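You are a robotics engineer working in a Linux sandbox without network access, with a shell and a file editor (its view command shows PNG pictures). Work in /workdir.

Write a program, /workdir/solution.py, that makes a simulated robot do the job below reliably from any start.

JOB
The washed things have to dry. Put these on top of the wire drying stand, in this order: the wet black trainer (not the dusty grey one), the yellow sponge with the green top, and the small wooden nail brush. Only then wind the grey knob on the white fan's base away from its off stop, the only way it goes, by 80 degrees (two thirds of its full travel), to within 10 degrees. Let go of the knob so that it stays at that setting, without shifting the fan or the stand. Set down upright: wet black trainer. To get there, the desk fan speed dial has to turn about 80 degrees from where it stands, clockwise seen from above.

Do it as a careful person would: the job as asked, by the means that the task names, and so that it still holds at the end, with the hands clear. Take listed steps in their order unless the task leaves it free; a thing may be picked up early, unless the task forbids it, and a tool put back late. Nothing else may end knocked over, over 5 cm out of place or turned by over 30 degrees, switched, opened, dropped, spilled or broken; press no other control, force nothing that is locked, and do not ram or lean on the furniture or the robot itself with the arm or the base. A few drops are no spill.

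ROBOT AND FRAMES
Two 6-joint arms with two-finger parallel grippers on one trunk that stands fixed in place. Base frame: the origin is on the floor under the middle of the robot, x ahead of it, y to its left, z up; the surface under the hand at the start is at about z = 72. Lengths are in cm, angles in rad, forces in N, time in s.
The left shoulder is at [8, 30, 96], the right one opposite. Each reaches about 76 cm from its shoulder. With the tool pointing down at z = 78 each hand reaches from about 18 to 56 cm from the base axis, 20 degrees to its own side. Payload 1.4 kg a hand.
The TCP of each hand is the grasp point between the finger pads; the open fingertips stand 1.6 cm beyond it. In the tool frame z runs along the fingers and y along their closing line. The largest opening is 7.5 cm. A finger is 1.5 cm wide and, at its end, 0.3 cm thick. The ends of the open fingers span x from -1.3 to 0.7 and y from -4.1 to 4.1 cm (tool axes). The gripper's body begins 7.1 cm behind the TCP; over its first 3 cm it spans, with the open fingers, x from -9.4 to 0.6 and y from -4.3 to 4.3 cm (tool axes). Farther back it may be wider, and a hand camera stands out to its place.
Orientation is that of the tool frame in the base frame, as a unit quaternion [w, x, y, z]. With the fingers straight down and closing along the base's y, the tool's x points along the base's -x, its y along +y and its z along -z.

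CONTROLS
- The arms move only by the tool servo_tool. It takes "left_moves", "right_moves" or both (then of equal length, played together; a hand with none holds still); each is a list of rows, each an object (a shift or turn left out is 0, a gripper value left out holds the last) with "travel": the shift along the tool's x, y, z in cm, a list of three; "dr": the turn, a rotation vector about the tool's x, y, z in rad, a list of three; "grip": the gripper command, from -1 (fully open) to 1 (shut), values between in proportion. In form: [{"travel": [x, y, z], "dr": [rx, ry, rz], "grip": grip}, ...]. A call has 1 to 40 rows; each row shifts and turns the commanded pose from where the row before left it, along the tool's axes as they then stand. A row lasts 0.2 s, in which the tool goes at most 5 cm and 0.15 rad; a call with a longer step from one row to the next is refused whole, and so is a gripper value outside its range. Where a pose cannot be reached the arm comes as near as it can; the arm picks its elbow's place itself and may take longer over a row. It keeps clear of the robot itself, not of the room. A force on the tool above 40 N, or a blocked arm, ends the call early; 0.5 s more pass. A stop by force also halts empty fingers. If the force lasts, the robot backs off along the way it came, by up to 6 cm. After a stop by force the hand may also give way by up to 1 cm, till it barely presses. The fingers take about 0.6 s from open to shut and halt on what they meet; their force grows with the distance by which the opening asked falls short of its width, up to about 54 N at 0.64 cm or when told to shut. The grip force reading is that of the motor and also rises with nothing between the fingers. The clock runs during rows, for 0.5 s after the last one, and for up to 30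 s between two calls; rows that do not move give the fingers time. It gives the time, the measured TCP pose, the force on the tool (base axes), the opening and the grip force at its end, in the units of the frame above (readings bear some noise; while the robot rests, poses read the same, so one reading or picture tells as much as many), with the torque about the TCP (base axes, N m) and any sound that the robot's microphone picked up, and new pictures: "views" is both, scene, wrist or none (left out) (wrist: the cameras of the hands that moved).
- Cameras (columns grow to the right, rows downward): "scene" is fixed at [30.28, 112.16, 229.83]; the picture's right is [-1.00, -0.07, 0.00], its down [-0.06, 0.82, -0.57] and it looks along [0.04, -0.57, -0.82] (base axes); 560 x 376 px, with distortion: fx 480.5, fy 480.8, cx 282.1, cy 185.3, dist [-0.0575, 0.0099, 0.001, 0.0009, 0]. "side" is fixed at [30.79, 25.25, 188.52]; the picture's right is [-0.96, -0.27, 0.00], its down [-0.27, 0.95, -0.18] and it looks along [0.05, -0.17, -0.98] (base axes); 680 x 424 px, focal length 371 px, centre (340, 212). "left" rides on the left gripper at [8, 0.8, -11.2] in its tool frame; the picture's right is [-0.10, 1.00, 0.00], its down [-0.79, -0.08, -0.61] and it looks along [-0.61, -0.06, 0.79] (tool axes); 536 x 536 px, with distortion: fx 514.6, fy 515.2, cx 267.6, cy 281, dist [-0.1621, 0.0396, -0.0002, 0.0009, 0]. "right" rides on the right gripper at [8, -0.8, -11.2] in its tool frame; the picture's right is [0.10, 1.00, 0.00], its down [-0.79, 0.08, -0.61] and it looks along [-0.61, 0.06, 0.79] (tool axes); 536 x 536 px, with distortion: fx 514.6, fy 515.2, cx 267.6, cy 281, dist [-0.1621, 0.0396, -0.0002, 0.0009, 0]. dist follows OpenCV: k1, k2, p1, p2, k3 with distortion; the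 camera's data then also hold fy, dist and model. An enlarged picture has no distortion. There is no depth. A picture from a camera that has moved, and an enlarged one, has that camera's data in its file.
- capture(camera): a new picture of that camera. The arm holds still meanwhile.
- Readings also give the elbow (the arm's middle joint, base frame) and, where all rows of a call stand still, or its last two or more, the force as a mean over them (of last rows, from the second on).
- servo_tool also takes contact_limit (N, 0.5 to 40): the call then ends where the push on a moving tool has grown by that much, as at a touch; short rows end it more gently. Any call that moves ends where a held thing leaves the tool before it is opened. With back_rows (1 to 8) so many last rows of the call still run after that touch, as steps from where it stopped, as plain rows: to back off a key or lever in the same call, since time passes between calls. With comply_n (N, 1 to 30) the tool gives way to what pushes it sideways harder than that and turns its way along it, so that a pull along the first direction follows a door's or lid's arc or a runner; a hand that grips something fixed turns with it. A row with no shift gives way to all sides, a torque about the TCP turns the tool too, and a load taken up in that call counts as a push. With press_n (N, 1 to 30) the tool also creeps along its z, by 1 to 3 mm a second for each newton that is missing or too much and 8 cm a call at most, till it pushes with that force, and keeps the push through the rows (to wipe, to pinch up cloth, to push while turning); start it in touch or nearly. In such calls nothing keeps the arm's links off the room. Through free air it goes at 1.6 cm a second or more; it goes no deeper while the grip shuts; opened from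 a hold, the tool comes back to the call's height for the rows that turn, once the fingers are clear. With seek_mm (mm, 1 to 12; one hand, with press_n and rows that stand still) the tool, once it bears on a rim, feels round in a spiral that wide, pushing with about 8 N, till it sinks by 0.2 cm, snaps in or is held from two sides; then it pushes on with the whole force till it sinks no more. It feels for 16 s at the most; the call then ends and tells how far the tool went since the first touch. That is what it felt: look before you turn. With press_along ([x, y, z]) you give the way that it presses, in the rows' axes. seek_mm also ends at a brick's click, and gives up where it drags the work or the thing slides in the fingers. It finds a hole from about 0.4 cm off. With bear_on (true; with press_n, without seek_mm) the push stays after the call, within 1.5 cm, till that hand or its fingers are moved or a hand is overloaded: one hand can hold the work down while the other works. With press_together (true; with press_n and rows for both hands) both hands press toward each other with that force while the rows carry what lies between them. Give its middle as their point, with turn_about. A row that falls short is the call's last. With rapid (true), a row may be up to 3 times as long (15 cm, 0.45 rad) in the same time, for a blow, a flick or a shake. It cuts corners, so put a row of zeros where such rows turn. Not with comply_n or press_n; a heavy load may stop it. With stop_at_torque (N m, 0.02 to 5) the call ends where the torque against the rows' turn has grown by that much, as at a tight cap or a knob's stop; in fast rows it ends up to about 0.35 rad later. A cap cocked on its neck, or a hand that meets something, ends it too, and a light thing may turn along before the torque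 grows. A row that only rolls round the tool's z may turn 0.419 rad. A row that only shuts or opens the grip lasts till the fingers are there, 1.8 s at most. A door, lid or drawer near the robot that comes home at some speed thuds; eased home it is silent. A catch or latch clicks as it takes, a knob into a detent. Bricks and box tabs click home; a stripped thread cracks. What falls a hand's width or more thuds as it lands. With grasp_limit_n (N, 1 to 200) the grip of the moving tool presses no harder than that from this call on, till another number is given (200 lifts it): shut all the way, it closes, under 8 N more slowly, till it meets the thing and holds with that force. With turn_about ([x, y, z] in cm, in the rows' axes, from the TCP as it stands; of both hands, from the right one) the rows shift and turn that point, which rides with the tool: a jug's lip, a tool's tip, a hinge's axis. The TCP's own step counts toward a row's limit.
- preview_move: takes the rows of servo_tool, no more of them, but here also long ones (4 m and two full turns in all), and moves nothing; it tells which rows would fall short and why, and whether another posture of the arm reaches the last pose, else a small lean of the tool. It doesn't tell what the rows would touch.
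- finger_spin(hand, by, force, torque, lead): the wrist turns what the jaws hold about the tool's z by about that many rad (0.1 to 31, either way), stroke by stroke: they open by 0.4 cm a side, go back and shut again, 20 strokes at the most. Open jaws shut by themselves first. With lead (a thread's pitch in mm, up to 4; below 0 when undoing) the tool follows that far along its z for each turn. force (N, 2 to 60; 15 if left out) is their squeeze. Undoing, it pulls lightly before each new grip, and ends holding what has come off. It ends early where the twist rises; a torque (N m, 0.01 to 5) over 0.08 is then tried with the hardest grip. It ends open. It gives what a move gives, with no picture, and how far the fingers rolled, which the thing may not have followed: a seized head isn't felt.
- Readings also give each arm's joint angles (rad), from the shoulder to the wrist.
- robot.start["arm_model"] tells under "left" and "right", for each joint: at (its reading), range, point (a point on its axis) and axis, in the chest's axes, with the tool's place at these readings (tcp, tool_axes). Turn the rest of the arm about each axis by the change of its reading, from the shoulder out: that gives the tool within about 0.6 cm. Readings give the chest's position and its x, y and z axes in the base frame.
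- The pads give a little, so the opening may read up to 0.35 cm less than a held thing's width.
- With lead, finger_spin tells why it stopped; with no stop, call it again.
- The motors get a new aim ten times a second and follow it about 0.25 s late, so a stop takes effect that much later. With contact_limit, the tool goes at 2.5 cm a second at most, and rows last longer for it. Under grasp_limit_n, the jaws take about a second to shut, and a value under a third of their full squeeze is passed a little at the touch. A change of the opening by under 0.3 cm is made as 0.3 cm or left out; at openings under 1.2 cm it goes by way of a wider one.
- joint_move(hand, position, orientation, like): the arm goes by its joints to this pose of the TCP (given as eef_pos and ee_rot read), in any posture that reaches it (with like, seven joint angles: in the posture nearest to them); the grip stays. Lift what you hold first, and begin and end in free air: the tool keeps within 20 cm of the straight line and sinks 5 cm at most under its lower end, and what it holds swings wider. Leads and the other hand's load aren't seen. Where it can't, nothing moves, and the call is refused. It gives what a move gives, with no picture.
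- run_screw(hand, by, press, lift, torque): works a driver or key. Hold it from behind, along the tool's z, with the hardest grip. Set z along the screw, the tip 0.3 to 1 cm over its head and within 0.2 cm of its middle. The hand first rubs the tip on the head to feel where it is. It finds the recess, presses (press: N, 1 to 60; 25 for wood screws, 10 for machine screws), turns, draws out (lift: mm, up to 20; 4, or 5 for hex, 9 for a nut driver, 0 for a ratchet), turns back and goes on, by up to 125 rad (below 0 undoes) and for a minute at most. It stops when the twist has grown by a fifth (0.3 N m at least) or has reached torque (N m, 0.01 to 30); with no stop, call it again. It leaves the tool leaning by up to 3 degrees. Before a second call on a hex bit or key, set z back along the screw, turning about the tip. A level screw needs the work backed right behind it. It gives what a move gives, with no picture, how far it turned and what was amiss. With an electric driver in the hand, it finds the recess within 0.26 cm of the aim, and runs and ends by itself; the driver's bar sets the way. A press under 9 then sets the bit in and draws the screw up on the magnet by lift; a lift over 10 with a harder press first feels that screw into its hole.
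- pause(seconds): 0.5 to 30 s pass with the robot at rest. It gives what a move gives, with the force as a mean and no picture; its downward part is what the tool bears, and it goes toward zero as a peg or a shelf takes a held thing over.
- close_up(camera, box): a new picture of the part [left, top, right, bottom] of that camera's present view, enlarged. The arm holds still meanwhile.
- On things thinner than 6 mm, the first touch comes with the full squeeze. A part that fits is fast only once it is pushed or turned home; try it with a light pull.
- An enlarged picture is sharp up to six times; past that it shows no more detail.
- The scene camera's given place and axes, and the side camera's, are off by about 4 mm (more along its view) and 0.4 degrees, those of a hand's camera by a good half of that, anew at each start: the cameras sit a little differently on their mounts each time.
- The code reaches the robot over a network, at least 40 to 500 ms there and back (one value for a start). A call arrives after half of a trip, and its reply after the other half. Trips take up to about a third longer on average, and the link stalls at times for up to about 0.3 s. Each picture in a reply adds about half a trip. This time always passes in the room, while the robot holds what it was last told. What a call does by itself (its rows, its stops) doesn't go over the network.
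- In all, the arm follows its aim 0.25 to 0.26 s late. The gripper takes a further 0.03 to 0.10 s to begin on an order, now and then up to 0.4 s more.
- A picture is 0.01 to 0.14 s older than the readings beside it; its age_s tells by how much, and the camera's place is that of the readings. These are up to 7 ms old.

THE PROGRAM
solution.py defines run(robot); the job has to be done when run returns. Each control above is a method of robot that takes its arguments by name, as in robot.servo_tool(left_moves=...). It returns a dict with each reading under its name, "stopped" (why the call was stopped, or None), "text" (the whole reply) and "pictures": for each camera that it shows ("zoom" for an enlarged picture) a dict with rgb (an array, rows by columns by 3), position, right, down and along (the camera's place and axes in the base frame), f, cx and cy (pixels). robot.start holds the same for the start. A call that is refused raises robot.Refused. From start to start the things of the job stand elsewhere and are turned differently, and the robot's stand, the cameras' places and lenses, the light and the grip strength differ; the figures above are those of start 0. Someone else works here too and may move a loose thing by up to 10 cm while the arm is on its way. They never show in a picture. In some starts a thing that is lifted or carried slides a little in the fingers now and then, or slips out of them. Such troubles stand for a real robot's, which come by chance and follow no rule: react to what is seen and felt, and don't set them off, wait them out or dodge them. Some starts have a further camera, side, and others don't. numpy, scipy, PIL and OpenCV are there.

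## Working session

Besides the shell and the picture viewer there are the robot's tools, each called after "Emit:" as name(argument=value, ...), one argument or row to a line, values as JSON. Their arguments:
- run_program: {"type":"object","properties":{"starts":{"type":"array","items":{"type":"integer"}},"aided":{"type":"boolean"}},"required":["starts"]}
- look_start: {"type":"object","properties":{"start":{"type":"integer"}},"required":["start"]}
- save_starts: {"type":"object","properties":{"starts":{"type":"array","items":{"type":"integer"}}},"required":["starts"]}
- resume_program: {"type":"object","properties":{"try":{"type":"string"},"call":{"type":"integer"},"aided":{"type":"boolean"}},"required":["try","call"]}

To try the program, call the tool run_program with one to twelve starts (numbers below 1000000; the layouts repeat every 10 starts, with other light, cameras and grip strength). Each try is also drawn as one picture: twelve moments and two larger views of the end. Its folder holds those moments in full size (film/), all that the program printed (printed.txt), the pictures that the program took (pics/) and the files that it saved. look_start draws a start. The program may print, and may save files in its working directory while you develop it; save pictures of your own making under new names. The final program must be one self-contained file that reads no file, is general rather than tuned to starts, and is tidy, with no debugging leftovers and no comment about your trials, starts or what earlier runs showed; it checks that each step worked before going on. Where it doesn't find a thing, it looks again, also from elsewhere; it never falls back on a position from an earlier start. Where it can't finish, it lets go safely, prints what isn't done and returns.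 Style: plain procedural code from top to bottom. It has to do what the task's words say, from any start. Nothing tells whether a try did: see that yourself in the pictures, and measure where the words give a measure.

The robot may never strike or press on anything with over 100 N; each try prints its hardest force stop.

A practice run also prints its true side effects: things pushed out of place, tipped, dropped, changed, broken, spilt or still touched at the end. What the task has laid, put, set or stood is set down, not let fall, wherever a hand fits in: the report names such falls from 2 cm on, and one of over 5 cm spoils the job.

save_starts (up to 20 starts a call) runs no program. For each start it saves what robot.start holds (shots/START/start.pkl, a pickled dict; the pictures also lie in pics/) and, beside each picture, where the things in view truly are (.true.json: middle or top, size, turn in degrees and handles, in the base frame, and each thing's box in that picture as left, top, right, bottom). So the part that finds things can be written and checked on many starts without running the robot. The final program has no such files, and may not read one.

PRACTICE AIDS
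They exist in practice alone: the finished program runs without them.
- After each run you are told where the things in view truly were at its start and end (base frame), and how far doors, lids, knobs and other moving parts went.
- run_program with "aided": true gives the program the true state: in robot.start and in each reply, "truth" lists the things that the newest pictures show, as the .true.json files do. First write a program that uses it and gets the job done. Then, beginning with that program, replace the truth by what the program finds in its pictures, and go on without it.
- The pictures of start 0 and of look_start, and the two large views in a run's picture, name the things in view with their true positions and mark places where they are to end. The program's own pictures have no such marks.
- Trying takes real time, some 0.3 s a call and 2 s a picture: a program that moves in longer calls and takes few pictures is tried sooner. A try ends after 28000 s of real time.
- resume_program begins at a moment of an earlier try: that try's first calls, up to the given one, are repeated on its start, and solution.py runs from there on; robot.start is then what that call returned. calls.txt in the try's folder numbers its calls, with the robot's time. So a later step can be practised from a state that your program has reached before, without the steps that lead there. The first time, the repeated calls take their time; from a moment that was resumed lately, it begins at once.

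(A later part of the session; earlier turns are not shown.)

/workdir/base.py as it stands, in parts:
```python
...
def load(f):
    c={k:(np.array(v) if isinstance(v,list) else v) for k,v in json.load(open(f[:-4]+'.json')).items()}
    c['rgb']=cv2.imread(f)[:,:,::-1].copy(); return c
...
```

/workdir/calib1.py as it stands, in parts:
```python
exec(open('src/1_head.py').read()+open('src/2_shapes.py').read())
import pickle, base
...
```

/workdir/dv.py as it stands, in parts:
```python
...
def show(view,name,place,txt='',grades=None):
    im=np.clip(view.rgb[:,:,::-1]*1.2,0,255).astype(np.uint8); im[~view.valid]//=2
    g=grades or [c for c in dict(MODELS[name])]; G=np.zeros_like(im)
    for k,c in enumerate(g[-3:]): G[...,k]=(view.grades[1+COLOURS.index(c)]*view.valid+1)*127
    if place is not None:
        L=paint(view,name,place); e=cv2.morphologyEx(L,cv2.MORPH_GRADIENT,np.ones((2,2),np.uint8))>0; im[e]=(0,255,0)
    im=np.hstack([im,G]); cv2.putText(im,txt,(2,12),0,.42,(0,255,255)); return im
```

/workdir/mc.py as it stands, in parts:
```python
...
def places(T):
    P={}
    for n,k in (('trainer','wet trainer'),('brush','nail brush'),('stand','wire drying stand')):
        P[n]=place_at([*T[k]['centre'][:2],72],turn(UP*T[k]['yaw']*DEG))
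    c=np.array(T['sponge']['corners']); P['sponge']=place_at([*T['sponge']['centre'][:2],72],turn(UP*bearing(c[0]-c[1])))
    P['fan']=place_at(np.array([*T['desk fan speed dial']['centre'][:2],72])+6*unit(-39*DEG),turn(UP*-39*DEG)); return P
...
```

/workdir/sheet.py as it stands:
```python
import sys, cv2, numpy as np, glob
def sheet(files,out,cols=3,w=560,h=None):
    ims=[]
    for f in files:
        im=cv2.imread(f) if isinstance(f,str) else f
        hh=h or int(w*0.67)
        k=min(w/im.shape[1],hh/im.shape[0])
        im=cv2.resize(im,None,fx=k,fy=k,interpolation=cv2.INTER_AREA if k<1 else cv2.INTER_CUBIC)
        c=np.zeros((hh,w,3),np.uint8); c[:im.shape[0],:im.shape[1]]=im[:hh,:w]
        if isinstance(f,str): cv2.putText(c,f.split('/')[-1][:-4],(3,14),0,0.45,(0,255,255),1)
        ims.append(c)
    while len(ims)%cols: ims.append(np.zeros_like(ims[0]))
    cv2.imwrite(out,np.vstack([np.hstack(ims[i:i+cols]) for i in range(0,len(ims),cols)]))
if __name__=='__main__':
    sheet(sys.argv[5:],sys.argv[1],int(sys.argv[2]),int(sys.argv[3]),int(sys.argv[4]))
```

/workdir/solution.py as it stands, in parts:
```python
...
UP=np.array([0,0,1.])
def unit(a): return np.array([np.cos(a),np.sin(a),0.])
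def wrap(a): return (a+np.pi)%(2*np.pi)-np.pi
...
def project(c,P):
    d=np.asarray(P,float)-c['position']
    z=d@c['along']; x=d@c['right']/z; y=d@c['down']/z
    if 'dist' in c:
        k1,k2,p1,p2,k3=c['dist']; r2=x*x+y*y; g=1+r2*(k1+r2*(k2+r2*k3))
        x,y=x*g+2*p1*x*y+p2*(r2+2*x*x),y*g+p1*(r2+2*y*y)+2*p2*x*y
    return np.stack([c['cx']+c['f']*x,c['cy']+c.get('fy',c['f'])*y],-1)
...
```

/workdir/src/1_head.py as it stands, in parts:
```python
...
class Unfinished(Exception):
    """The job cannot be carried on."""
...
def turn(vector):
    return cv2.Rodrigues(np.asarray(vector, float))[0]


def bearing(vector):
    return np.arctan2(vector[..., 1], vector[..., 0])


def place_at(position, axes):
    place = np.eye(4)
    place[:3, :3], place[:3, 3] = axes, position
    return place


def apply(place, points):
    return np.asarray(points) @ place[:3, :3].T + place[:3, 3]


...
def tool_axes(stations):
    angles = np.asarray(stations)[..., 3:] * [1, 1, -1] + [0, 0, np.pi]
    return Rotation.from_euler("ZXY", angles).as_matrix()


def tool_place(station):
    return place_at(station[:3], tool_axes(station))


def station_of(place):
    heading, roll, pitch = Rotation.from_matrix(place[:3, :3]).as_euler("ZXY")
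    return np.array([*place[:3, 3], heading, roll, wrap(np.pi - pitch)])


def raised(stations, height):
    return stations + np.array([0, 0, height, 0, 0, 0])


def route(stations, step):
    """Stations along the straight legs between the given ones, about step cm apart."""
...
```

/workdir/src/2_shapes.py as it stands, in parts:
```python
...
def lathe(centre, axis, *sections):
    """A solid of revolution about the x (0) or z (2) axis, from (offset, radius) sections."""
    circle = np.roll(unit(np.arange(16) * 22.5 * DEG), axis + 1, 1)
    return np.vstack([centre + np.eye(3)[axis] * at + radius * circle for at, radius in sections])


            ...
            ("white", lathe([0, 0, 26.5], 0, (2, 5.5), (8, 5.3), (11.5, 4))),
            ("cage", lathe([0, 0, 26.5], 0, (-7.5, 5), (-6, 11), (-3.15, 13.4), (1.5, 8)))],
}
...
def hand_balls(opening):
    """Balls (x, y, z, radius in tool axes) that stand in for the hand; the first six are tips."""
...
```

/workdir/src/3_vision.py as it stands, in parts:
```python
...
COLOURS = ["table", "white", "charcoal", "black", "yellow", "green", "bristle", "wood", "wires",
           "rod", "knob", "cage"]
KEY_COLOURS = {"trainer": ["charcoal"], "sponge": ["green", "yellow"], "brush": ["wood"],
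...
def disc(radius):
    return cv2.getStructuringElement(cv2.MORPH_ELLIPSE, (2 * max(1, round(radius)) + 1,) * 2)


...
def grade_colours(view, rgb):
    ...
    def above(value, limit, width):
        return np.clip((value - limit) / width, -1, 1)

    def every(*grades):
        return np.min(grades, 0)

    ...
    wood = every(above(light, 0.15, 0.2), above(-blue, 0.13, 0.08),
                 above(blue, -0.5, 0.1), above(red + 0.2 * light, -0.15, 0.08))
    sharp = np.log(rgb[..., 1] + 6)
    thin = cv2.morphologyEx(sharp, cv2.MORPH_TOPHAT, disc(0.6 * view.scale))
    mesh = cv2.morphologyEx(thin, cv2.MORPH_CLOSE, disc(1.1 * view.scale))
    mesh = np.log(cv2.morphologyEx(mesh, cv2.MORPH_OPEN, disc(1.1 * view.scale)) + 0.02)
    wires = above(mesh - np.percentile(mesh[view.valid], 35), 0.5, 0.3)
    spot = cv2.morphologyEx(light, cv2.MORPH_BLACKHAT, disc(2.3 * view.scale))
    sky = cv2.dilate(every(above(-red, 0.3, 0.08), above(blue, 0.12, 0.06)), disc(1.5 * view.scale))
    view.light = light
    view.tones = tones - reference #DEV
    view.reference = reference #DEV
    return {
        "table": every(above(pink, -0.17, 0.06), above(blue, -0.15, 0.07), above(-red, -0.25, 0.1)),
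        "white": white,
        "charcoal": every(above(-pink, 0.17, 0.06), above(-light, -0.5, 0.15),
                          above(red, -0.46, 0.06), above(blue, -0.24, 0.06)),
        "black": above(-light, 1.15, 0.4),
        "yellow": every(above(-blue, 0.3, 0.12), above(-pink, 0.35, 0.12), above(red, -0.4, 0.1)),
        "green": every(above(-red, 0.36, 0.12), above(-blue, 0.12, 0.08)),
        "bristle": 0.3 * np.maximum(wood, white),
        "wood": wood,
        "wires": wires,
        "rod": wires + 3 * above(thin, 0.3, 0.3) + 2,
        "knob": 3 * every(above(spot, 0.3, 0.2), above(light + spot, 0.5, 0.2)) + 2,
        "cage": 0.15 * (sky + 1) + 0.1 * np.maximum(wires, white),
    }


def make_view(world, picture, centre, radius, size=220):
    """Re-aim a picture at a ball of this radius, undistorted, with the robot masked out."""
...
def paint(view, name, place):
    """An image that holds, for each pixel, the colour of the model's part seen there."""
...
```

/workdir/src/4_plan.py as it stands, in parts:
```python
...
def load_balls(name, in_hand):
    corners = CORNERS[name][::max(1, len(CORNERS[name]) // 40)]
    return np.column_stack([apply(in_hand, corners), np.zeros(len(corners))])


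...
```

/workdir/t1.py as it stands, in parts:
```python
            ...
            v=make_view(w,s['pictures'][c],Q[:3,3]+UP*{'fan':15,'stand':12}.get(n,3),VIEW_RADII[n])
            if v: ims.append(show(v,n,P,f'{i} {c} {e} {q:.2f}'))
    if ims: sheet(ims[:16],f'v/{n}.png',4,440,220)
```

```bash
cd /workdir && python3 - <<'E'
s=open('src/2_shapes.py').read()
s=s.replace('''            ("cage", lathe([0, 0, 26.5], 0, (-7.5, 5), (-6, 11), (-3.15, 13.4), (1.5, 8)))],''','''            ("cage", lathe([0, 0, 26.5], 0, (-7.5, 5), (-6, 11), (-3.15, 13.4), (1.5, 8))),
            ("blades", lathe([0, 0, 26.5], 0, (-4.2, 10.5), (-2, 10.5)))],''')
open('src/2_shapes.py','w').write(s)
s=open('src/3_vision.py').read()
s=s.replace('"knob", "cage"]','"knob", "cage", "blades"]')
s=s.replace('''        "cage": 0.15 * (sky + 1) + 0.1 * np.maximum(wires, white),''','''        "cage": 0.4 * np.maximum(wires, white),
        "blades": 0.4 * np.maximum(wires, white) + 0.5 * (sky + 1),''')
s=s.replace("every(above(-red, 0.3, 0.08), above(blue, 0.12, 0.06)), disc(1.5 * view.scale))","above(blue - red, 0.42, 0.1), disc(1.0 * view.scale))")
open('src/3_vision.py','w').write(s)
s=open('t1.py').read()
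s=s.replace("f'{i} {c} {e} {q:.2f}'))","f'{i} {c} {e} {q:.2f}',['blades','knob','white'] if n=='fan' else None))")
open('t1.py','w').write(s)
s=open('dv.py').read()
s=s.replace("(view.grades[1+COLOURS.index(c)]*view.valid+1)*127","(view.grades[1+COLOURS.index(c)].clip(-1,1)*view.valid+1)*127")
open('dv.py','w').write(s)
E
(python3 t1.py fan scene,side 0,40 > o1.txt 2>&1; cp v/fan.png v/fan2.png ) & (sleep 1; python3 t1.py fan scene 0,40 > o2.txt 2>&1; cp v/fan.png v/fan1.png); wait; cat o1.txt o2.txt; python3 -c "
import cv2,numpy as np
cv2.imwrite('v/a.png',np.vstack([cv2.imread(f'v/fan{n}.png')[:440] for n in (1,2)]))"
```

```text
fan ok 39 / 40 mean [-0.06 -0.2   0.   -3.62  0.58] sd [0.4  0.55 0.   3.85 0.04] qmin 0.44 3.6s
   32 [ -1.   -1.2   0.  -16.3] 0.57
fan ok 26 / 40 mean [-0.17 -0.21  0.   -4.95  0.59] sd [0.63 0.77 0.   4.11 0.04] qmin 0.51 1.1s
   31 [  -5.7    2.2    0.  -164.5] 0.39
   16 [ -1.   -3.8   0.  -15. ] 0.53
   39 [ -0.7  -2.1   0.  -12.4] 0.6
   32 [ -1.6  -1.7   0.  -10.7] 0.55
   11 [ -1.7  -1.    0.  -12.6] 0.55
   6 [-0.9 -1.9  0.  -9.6] 0.46
   9 [ -0.7  -0.9   0.  -13.1] 0.6
   10 [ -0.5  -1.4   0.  -10.1] 0.58
```

View /workdir/v/a.png

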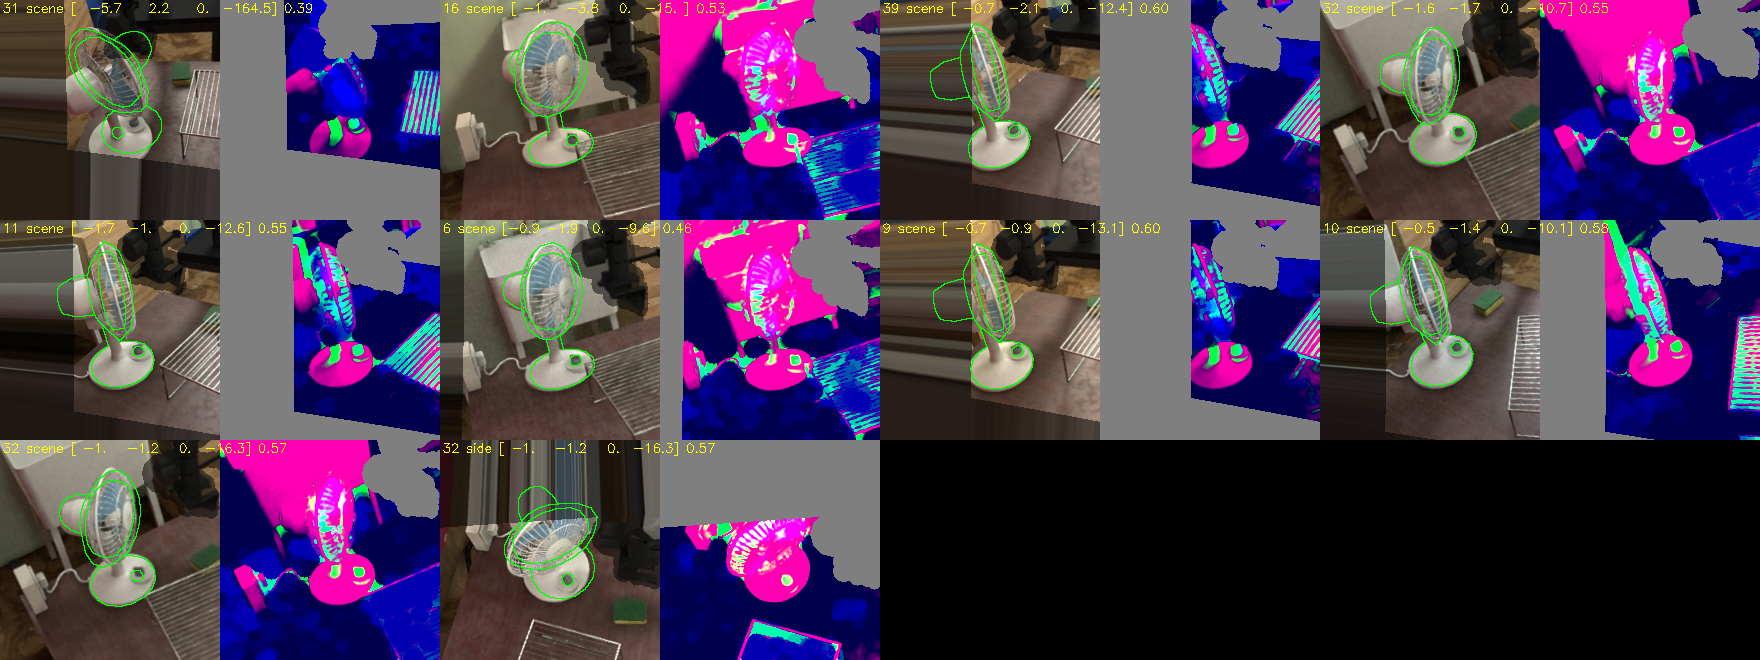

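```bash
cd /workdir && sed -i 's/"cage": 0.4 \* np/"cage": 0.2 * np/; s/"blades": 0.4 \* np/"blades": 0.2 * np/' src/3_vision.py && python3 - <<'E'
import pickle,glob,cv2
from sheet import sheet
D=[e for f in sorted(glob.glob('runs/007_*/data.pkl')) for e in pickle.load(open(f,'rb'))]
A=[e['pic']['rgb'][:,:,::-1] for e in D if e['tag']=='w_knob']; B=[e['pic']['rgb'][:,:,::-1] for e in D if e['tag']=='w_knob_zoom']
print(sorted(glob.glob('runs/005_start3/pics/*.png')),sorted(glob.glob('runs/006_start3/pics/*.png')))
F=[f for f in sorted(glob.glob('runs/006_start3/pics/*right.png'))][-3:]
sheet([A[0],A[3],A[5]]+B[:6]+F,'v/a.png',4,400,400)
E
```

```text
['runs/005_start3/pics/000_left.png', 'runs/005_start3/pics/000_right.png', 'runs/005_start3/pics/000_scene.png', 'runs/005_start3/pics/000_side.png', 'runs/005_start3/pics/002_right.png', 'runs/005_start3/pics/004_right.png', 'runs/005_start3/pics/007_right.png', 'runs/005_start3/pics/009_right.png', 'runs/005_start3/pics/011_right.png', 'runs/005_start3/pics/013_zoom.png', 'runs/005_start3/pics/015_right.png', 'runs/005_start3/pics/017_right.png', 'runs/005_start3/pics/019_zoom.png', 'runs/005_start3/pics/021_right.png', 'runs/005_start3/pics/023_right.png'] ['runs/006_start3/pics/000_left.png', 'runs/006_start3/pics/000_right.png', 'runs/006_start3/pics/000_scene.png', 'runs/006_start3/pics/000_side.png', 'runs/006_start3/pics/007_right.png', 'runs/006_start3/pics/008_zoom.png', 'runs/006_start3/pics/009_scene.png', 'runs/006_start3/pics/011_scene.png', 'runs/006_start3/pics/013_scene.png', 'runs/006_start3/pics/015_scene.png', 'runs/006_start3/pics/016_zoom.png', 'runs/006_start3/pics/017_right.png', 'runs/006_start3/pics/019_right.png', 'runs/006_start3/pics/020_scene.png', 'runs/006_start3/pics/022_scene.png', 'runs/006_start3/pics/024_scene.png',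 'runs/006_start3/pics/026_scene.png', 'runs/006_start3/pics/028_scene.png', 'runs/006_start3/pics/029_zoom.png', 'runs/006_start3/pics/030_right.png', 'runs/006_start3/pics/031_right.png', 'runs/006_start3/pics/032_scene.png', 'runs/006_start3/pics/035_scene.png', 'runs/006_start3/pics/036_right.png', 'runs/006_start3/pics/037_scene.png', 'runs/006_start3/pics/039_scene.png', 'runs/006_start3/pics/041_scene.png', 'runs/006_start3/pics/043_scene.png', 'runs/006_start3/pics/045_scene.png', 'runs/006_start3/pics/046_right.png', 'runs/006_start3/pics/047_scene.png', 'runs/006_start3/pics/049_right.png', 'runs/006_start3/pics/050_scene.png']
```

View /workdir/v/a.png

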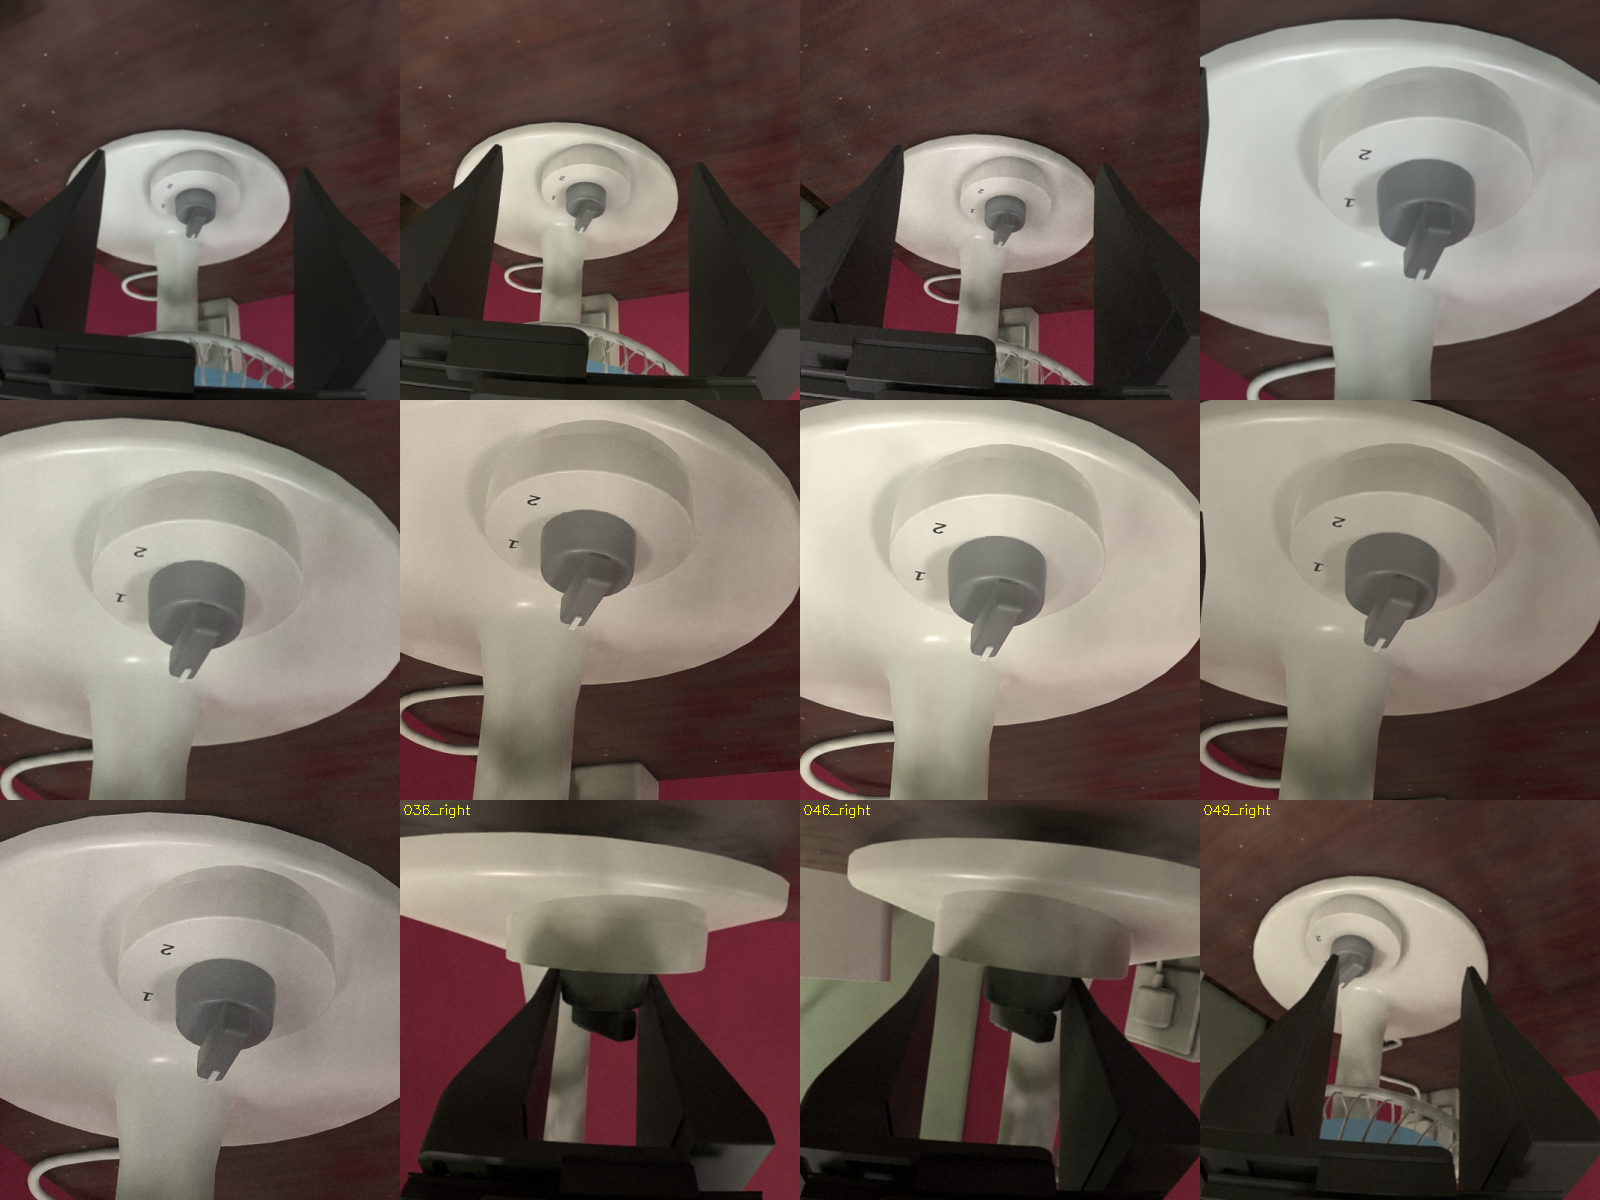

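```bash
cd /workdir && cat > src/5_motion.py <<'E'
# ---------------------------------------------------------------- moving and looking

def call(world, control, **arguments):
    reply = getattr(world.robot, control)(**arguments)
    if "time_s" in reply:
        world.readings = reply
    return reply


def station(world, hand):
    w, x, y, z = world.readings[hand + "_ee_rot"]
    axes = Rotation.from_quat([x, y, z, w]).as_matrix()
    return station_of(place_at(world.readings[hand + "_eef_pos"], axes))


def move(world, hand, goals, step=3.0, **options):
    """Drive the hand through these stations; return why it was stopped, if it was."""
    path = route([station(world, hand), *goals], step)
    axes = tool_axes(path)
    rows = [{"travel": (shift @ a).tolist(), "dr": Rotation.from_matrix(a.T @ b).as_rotvec().tolist()}
            for shift, a, b in zip(np.diff(path[:, :3], axis=0), axes, axes[1:])]
    for first in range(0, len(rows), 40):
        reply = call(world, "servo_tool", **{hand + "_moves": rows[first:first + 40]}, **options)
        if reply["stopped"]:
            return reply["stopped"]
    return None


def reach(world, hand, goals, step=3.0, slack=0.25, **options):
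    """Move, then take up what the soft joints have left undone."""
    stopped = move(world, hand, goals, step, **options)
    for _ in range(3):
        error = goals[-1] - station(world, hand)
        if stopped or max(np.linalg.norm(error[:3]), 12 * np.linalg.norm(error[3:])) < slack:
            break
        stopped = move(world, hand, goals[-1:], 1.0, **options)
    return stopped


def set_fingers(world, hand, opening, **options):
    """Open or shut the fingers; return the opening that they come to."""
    row = {"grip": float(np.clip(1 - 2 * opening / OPEN, -1, 1))}
    return call(world, "servo_tool", **{hand + "_moves": [row]}, **options)[hand + "_grip_width"]


def travel(world, hand, goal, slack=0.25, without=()):
    """Go to a station along a clear path; return whether the hand got there."""
    balls = hand_balls(world.readings[hand + "_grip_width"])
    if world.held:
        balls = np.vstack([balls, load_balls(world.held.name, world.held.in_hand)])
    path = plan_path(world, hand, goal, balls, without)
    if path is None or reach(world, hand, path, 2.0 if world.held else 3.0, slack):
        return False
    return np.linalg.norm((station(world, hand) - goal)[:3]) < 1.5 + slack


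def park(world):
    for hand, goal in PARKED.items():
        if np.linalg.norm((station(world, hand) - goal)[:3]) > 4:
            travel(world, hand, goal, slack=3)


def snap(world, camera, centre=None, radius=None):
    """A picture from this camera, enlarged around a ball if one is given; None if out of view."""
    if centre is None:
        return call(world, "capture", camera=camera)["pictures"][camera]
    whole = snap(world, camera) if camera in SHOULDERS else world.robot.start["pictures"][camera]
    pixels = project(whole, centre + radius * np.vstack([np.eye(3), -np.eye(3)]))
    size = whole["rgb"].shape[1::-1]
    low, high = np.clip([pixels.min(0), pixels.max(0)], 0, size).astype(int)
    if (high - low).min() < 16:
        return None
    box = [*low.tolist(), *high.tolist()]
    return call(world, "close_up", camera=camera, box=box)["pictures"]["zoom"]


def middle_of(name, place):
    corners = apply(place, CORNERS[name])
    return (corners.min(0) + corners.max(0)) / 2


def refit(world, name, pictures, steps=(1.5, 1.5, 0, 0, 0, 0.15)):
    """Fit a thing again near its last known place."""
    place = world.places[name]
    views = [make_view(world, picture, middle_of(name, place), VIEW_RADII[name])
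             for picture in pictures if picture]
    views = [view for view in views if view]
    return fit(world, views, name, [place], steps) if views else (place, 0.0)


def fixed_pictures(world, *ball):
    return [snap(world, camera, *ball) for camera in world.robot.start["pictures"]
            if camera not in SHOULDERS]


def find(world, names):
    """Locate things with the fixed cameras."""
    park(world)
    pictures = fixed_pictures(world)
    for name in names:
        world.places.pop(name, None)
        place, quality = search(world, pictures, name)
        if quality < 0.35:
            raise Unfinished(f"the {name} was not found")
        world.places[name] = place


def shifted_by(name, old, new):
    return np.linalg.norm(apply(new, CORNERS[name]) - apply(old, CORNERS[name]), axis=1).max()


E
cat > src/6_job.py <<'E'
# ---------------------------------------------------------------- the job

def pick_up(world, name, hands):
    """Come down on the thing in steps, looking at each; return whether it is held and lifted."""
    grip = plan_grip(world, name, hands)
    if grip is None:
        raise Unfinished(f"the {name} cannot be reached")
    hand = grip.hand
    on_thing = np.linalg.inv(world.places[name]) @ tool_place(grip.station)
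    set_fingers(world, hand, OPEN)
    if not travel(world, hand, raised(grip.station, HOVER)):
        return False
    for height, next_height, allowed in ((HOVER, 4.0, 5.0), (4.0, 0.0, 2.5), (0.0, None, 2.0)):
        place, quality = refit(world, name, [snap(world, hand)])
        if quality < 0.35 or shifted_by(name, world.places[name], place) > allowed:
            break
        if next_height is None:
            force = 200 if name == "trainer" else 15
            width = set_fingers(world, hand, 0, grasp_limit_n=force)
            in_hand = np.linalg.inv(tool_place(station(world, hand))) @ place
            world.held = SimpleNamespace(name=name, hand=hand, in_hand=in_hand, width=width,
                                         opening=grip.opening)
            reach(world, hand, [raised(station(world, hand), 5)], 1.0, slack=0.8)
            return True
        world.places[name] = place
        target = station_of(place @ on_thing)
        if next_height == 0:
            reach(world, hand, [raised(target, height)], 1.0)
            set_fingers(world, hand, grip.opening)
        if reach(world, hand, [raised(target, next_height)], 1.0, contact_limit=8):
            break
    at = station(world, hand)
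    move(world, hand, [raised(at, grip.station[2] + HOVER - at[2])], 1.5)
    return False


def set_on_stand(world):
    held = world.held
    name, hand = held.name, held.hand
    del world.places[name]
    snap(world, hand)
    spot, _ = plan_spot(world, name, hand, held.in_hand, held.opening, station(world, hand)[4:] * [0, 1])
    if spot is None:
        raise Unfinished(f"there is no room for the {name}")
    ok = travel(world, hand, raised(spot, 4))
    snap(world, hand)
    world.places["stand"], _ = refit(world, "stand", fixed_pictures(world, world.places["stand"][:3, 3] + 12 * UP, 26))
    if ok:
        move(world, hand, [raised(spot, -1.5)], 0.4, contact_limit=5)
    world.places[name] = tool_place(spot) @ held.in_hand
    set_fingers(world, hand, held.opening)
    world.held = None
    move(world, hand, [raised(station(world, hand), 7)], 1.2)
    refit(world, name, [snap(world, hand)])
    park(world)
    refit(world, name, fixed_pictures(world, world.places[name][:3, 3], VIEW_RADII[name]))


def run(robot):
    world = SimpleNamespace(robot=robot, readings=robot.start, places={}, held=None)
    try:
        for hand in PARKED:
            move(world, hand, [raised(station(world, hand), 7), PARKED[hand]])
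        find(world, ["fan", "stand", "trainer", "sponge", "brush"])
        for name, hands in (("trainer", ["left"]), ("sponge", ["right", "left"]), ("brush", ["left", "right"])):
            for _ in range(4):
                if pick_up(world, name, hands):
                    set_on_stand(world)
                    break
                find(world, [name])
    except Unfinished as reason:
        print("Not done:", reason)
E
cat > src/dev.py <<'E'


# ================= DEV HARNESS
import pickle as _pk, time as _tm, traceback as _tb
_LOG=open('log.txt','w'); _T={}; _REC=[]; _IMS=[]; _S={'pic':None}
def log(*a): print(*a,file=_LOG,flush=True)
_KEY={'trainer':'wet trainer','brush':'nail brush','stand':'wire drying stand','sponge':'sponge','fan':'desk fan speed dial','knob':'desk fan speed dial'}
def _true(n):
    T=_T; t=T.get(_KEY[n])
    if t is None: return None
    if n=='sponge': c=np.array(t['corners'])[:,:2]; D=(c[:,None]-c).reshape(-1,2); d=np.linalg.norm(D,axis=1); yaw=bearing(D[abs(d-9).argmin()]) if abs(d-9).min()<abs(d-6).min()+.1 else bearing(D[abs(d-6).argmin()])+np.pi/2; z=t['centre'][2]-1.6
    elif n in('fan','knob'): yaw=(T.get('desk fan',{'yaw':-129})['yaw']+90)*DEG-(n=='knob')*t['now']*DEG; z=72
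    else: yaw=t.get('yaw',0)*DEG; z=t['foot_top_z'][0]
    return place_at(np.array([*t['centre'][:2],z])+6*unit(yaw)*(n=='fan'),turn(UP*yaw))
def _err(n,P):
    Q=_true(n)
    if Q is None or P is None: return ''
    return 'err %s tilt %s'%(np.r_[(P-Q)[:3,3],wrap(bearing(P[:3,0])-bearing(Q[:3,0]),2*np.pi if n in('trainer','fan','knob') else np.pi)/DEG].round(1),_T[_KEY[n]].get('tilt'))
def _st(s): return ' '.join('%.1f'%v for v in np.r_[s[:3],s[3:]/DEG])
_call=call
def call(world,control,**a):
    r=_call(world,control,**a)
    for t in r.get('truth',[]):
        if 'centre' in t:
            o=_T.get(t['name'])
            if o and t['name'] in _KEY.values() and (np.linalg.norm(np.subtract(o['centre'],t['centre']))>.25 or abs(o.get('now',0)-t.get('now',0))>.4): log('      truth',t['name'],t['centre'],t.get('yaw',''),t.get('tilt',''),t.get('now',''))
            _T[t['name']]=t
    if control=='servo_tool':
        h='left' if 'left_moves' in a else 'right'; rows=a[h+'_moves']
        log('%6.1f'%r['time_s'],h[0],'n%d'%len(rows),('grip %.2f'%rows[0]['grip']) if 'grip' in rows[0] else '',_st(station(world,h)),'w',r[h+'_grip_width'],'gf',r[h+'_grip_force'],'F',r[h+'_wrist_force'],('STOP '+r['stopped'][-70:]) if r['stopped'] else '',r.get('sound',''))
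    elif r.get('pictures'):
        for k,p in r['pictures'].items():
            p=dict(p); p['jpg']=cv2.imencode('.png' if a.get('camera') in SHOULDERS else '.jpg',p.pop('rgb'))[1]
            _REC.append(dict(camera=a.get('camera'),key=k,pic=p,T=dict(_T),places=dict(world.places),held=world.held and dict(vars(world.held)),r={k:v for k,v in world.readings.items() if k not in('pictures','truth','text','arm_model')}))
    return r
_fit=fit
def fit(world,views,name,guesses,*a,**k):
    P,q=_fit(world,views,name,guesses,*a,**k)
    if len(guesses)==1 or name=='knob':
        log('   fit',name,'#%d'%(len(_REC)-1),'q %.2f'%q,P[:3,3].round(1),'yaw %.1f'%(bearing(P[:3,0])/DEG),'up',P[:3,2].round(2),'moved %.1f'%shifted_by(name,guesses[0],P),_err(name,P))
        for v in views:
            im=np.clip(v.rgb[:,:,::-1]*1.3,0,255).astype(np.uint8); im[~v.valid]//=2
            im[cv2.morphologyEx(paint(v,name,P),cv2.MORPH_GRADIENT,np.ones((2,2),np.uint8))>0]=(0,255,0)
            im=cv2.resize(im,(220,220)); cv2.putText(im,'%d %s %.2f'%(len(_REC)-1,name,q),(2,12),0,.45,(0,255,255)); _IMS.append(im)
    return P,q
_search=search
def search(world,pictures,name,*a,**k):
    P,q=_search(world,pictures,name,*a,**k); log('   search',name,'#%d'%(len(_REC)-1),'q %.2f'%q,P is not None and (P[:3,3].round(1),P[:3,2].round(1)),_err(name,P)); return P,q
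_plan_grip=plan_grip
def plan_grip(world,name,*a,**k):
    g=_plan_grip(world,name,*a,**k); log('== grip',name,g and (g.hand,_st(g.station),round(float(g.merit),1))); return g
_plan_spot=plan_spot
def plan_spot(world,name,*a,**k):
    s,m=_plan_spot(world,name,*a,**k)
    if world.held: log('== spot',name,s is not None and _st(s),round(float(m),1))
    return s,m
_plan_path=plan_path
def plan_path(world,hand,goal,*a,**k):
    p=_plan_path(world,hand,goal,*a,**k); log('   path',' > '.join(_st(s) for s in p) if p else 'NONE to '+_st(goal)); return p
_run=run
def run(robot):
    for t in robot.start.get('truth',[]):
        if 'centre' in t: _T[t['name']]=t
    t0=_tm.process_time()
    try: _run(robot)
    except Exception: log(_tb.format_exc()); print(_tb.format_exc()[-600:])
    log('cpu',_tm.process_time()-t0); _pk.dump(_REC,open('rec.pkl','wb'))
    if _IMS:
        while len(_IMS)%8: _IMS.append(0*_IMS[0])
        cv2.imwrite('fits.jpg',np.vstack([np.hstack(_IMS[i:i+8]) for i in range(0,len(_IMS),8)]))
E
cat > build.sh <<'E'
#!/bin/bash
# build.sh dev [extra.py] | final
cd /workdir
if [ "$1" = final ]; then cat src/[1-9]_*.py | grep -v '#DEV' > solution.py
else cat src/[1-9]_*.py $2 src/dev.py > solution.py; fi
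python3 -c "import ast;ast.parse(open('solution.py').read())" && wc -l solution.py
E
chmod +x build.sh; ./build.sh dev
```

```text
884 solution.py
```

Emit:
run_program(
  starts=[1,4],
  aided=true,
)

```text
start 1: the program ran to its end; ended at 233 s after 163 calls; force stops 0; side effects: wet trainer was let fall 2 cm into its place; picture: runs/009_start1/film.png
truly, at the start (base frame, cm): wet trainer middle [33.0, 32.4, 77.5], turned -66.0 degrees; wire drying stand top [58.2, 3.7, 84.8], turned -93.0 degrees; sponge middle [34.2, -17.0, 73.6]; nail brush middle [38.3, 10.6, 73.7], turned 118.0 degrees; desk fan speed dial middle [61.3, -28.2, 76.7], turned to 0.0 degrees (shut 0.0, open 120.0); desk fan vanes middle [63.5, -30.0, 98.5], turned to -0.6 degrees (shut 0.0, open 180.0); desk fan middle [66.7, -32.6, 91.9], turned -129.0 degrees; wire drying stand middle [58.2, 3.7, 78.4], turned -93.0 degrees
truly, at the end (base frame, cm): wet trainer middle [55.9, 11.5, 90.3], turned -25.0 degrees; wire drying stand top [58.6, 3.5, 84.8], turned -92.0 degrees; sponge middle [34.2, -17.0, 73.6]; nail brush middle [38.3, 10.6, 73.7], turned 118.0 degrees; desk fan speed dial middle [61.3, -28.2, 76.7], turned to 0.0 degrees (shut 0.0, open 120.0); desk fan vanes middle [63.5, -30.0, 98.5], turned to -0.6 degrees (shut 0.0, open 180.0)
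truly, parts that move: desk fan speed dial turns from 0 (shut) to 120 (open) degrees: 0 at the start, 0 to 0 on the way, 0 at the end; desk fan vanes turns from 0 (shut) to 180 (open) degrees: -0.6 at the start, -0.6 to -0.6 on the way, -0.6 at the end

start 4: the program ran to its end; ended at 7 s after 4 calls; force stops 0; side effects: none; picture: runs/009_start4/film.png
truly, at the start (base frame, cm): wet trainer middle [32.7, 36.1, 77.5], turned 26.0 degrees; wire drying stand top [53.4, -0.4, 84.8], turned 166.0 degrees; sponge middle [29.0, -14.1, 73.6]; nail brush middle [27.9, 9.2, 73.7], turned -127.0 degrees; desk fan speed dial middle [56.3, -33.2, 76.7], turned to 0.0 degrees (shut 0.0, open 120.0); desk fan vanes middle [58.5, -35.0, 98.5], turned to -0.6 degrees (shut 0.0, open 180.0); desk fan middle [61.7, -37.6, 91.9], turned -129.0 degrees; wire drying stand middle [53.4, -0.4, 78.4], turned 166.0 degrees; desk fan cord middle [76.3, -47.8, 73.2]
truly, at the end (base frame, cm): wet trainer middle [32.7, 36.1, 77.5], turned 26.0 degrees; wire drying stand top [53.4, -0.4, 84.8], turned 166.0 degrees; sponge middle [29.0, -14.1, 73.6]; nail brush middle [27.9, 9.2, 73.7], turned -127.0 degrees; desk fan speed dial middle [56.3, -33.2, 76.7], turned to 0.0 degrees (shut 0.0, open 120.0); desk fan vanes middle [58.5, -35.0, 98.5], turned to -0.6 degrees (shut 0.0, open 180.0); desk fan middle [61.7, -37.6, 91.9], turned -129.0 degrees
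truly, parts that move: desk fan speed dial turns from 0 (shut) to 120 (open) degrees: 0 at the start, 0 to 0 on the way, 0 at the end; desk fan vanes turns from 0 (shut) to 180 (open) degrees: -0.6 at the start, -0.6 to -0.6 on the way, -0.6 at the end
Not done: the trainer cannot be reached
```

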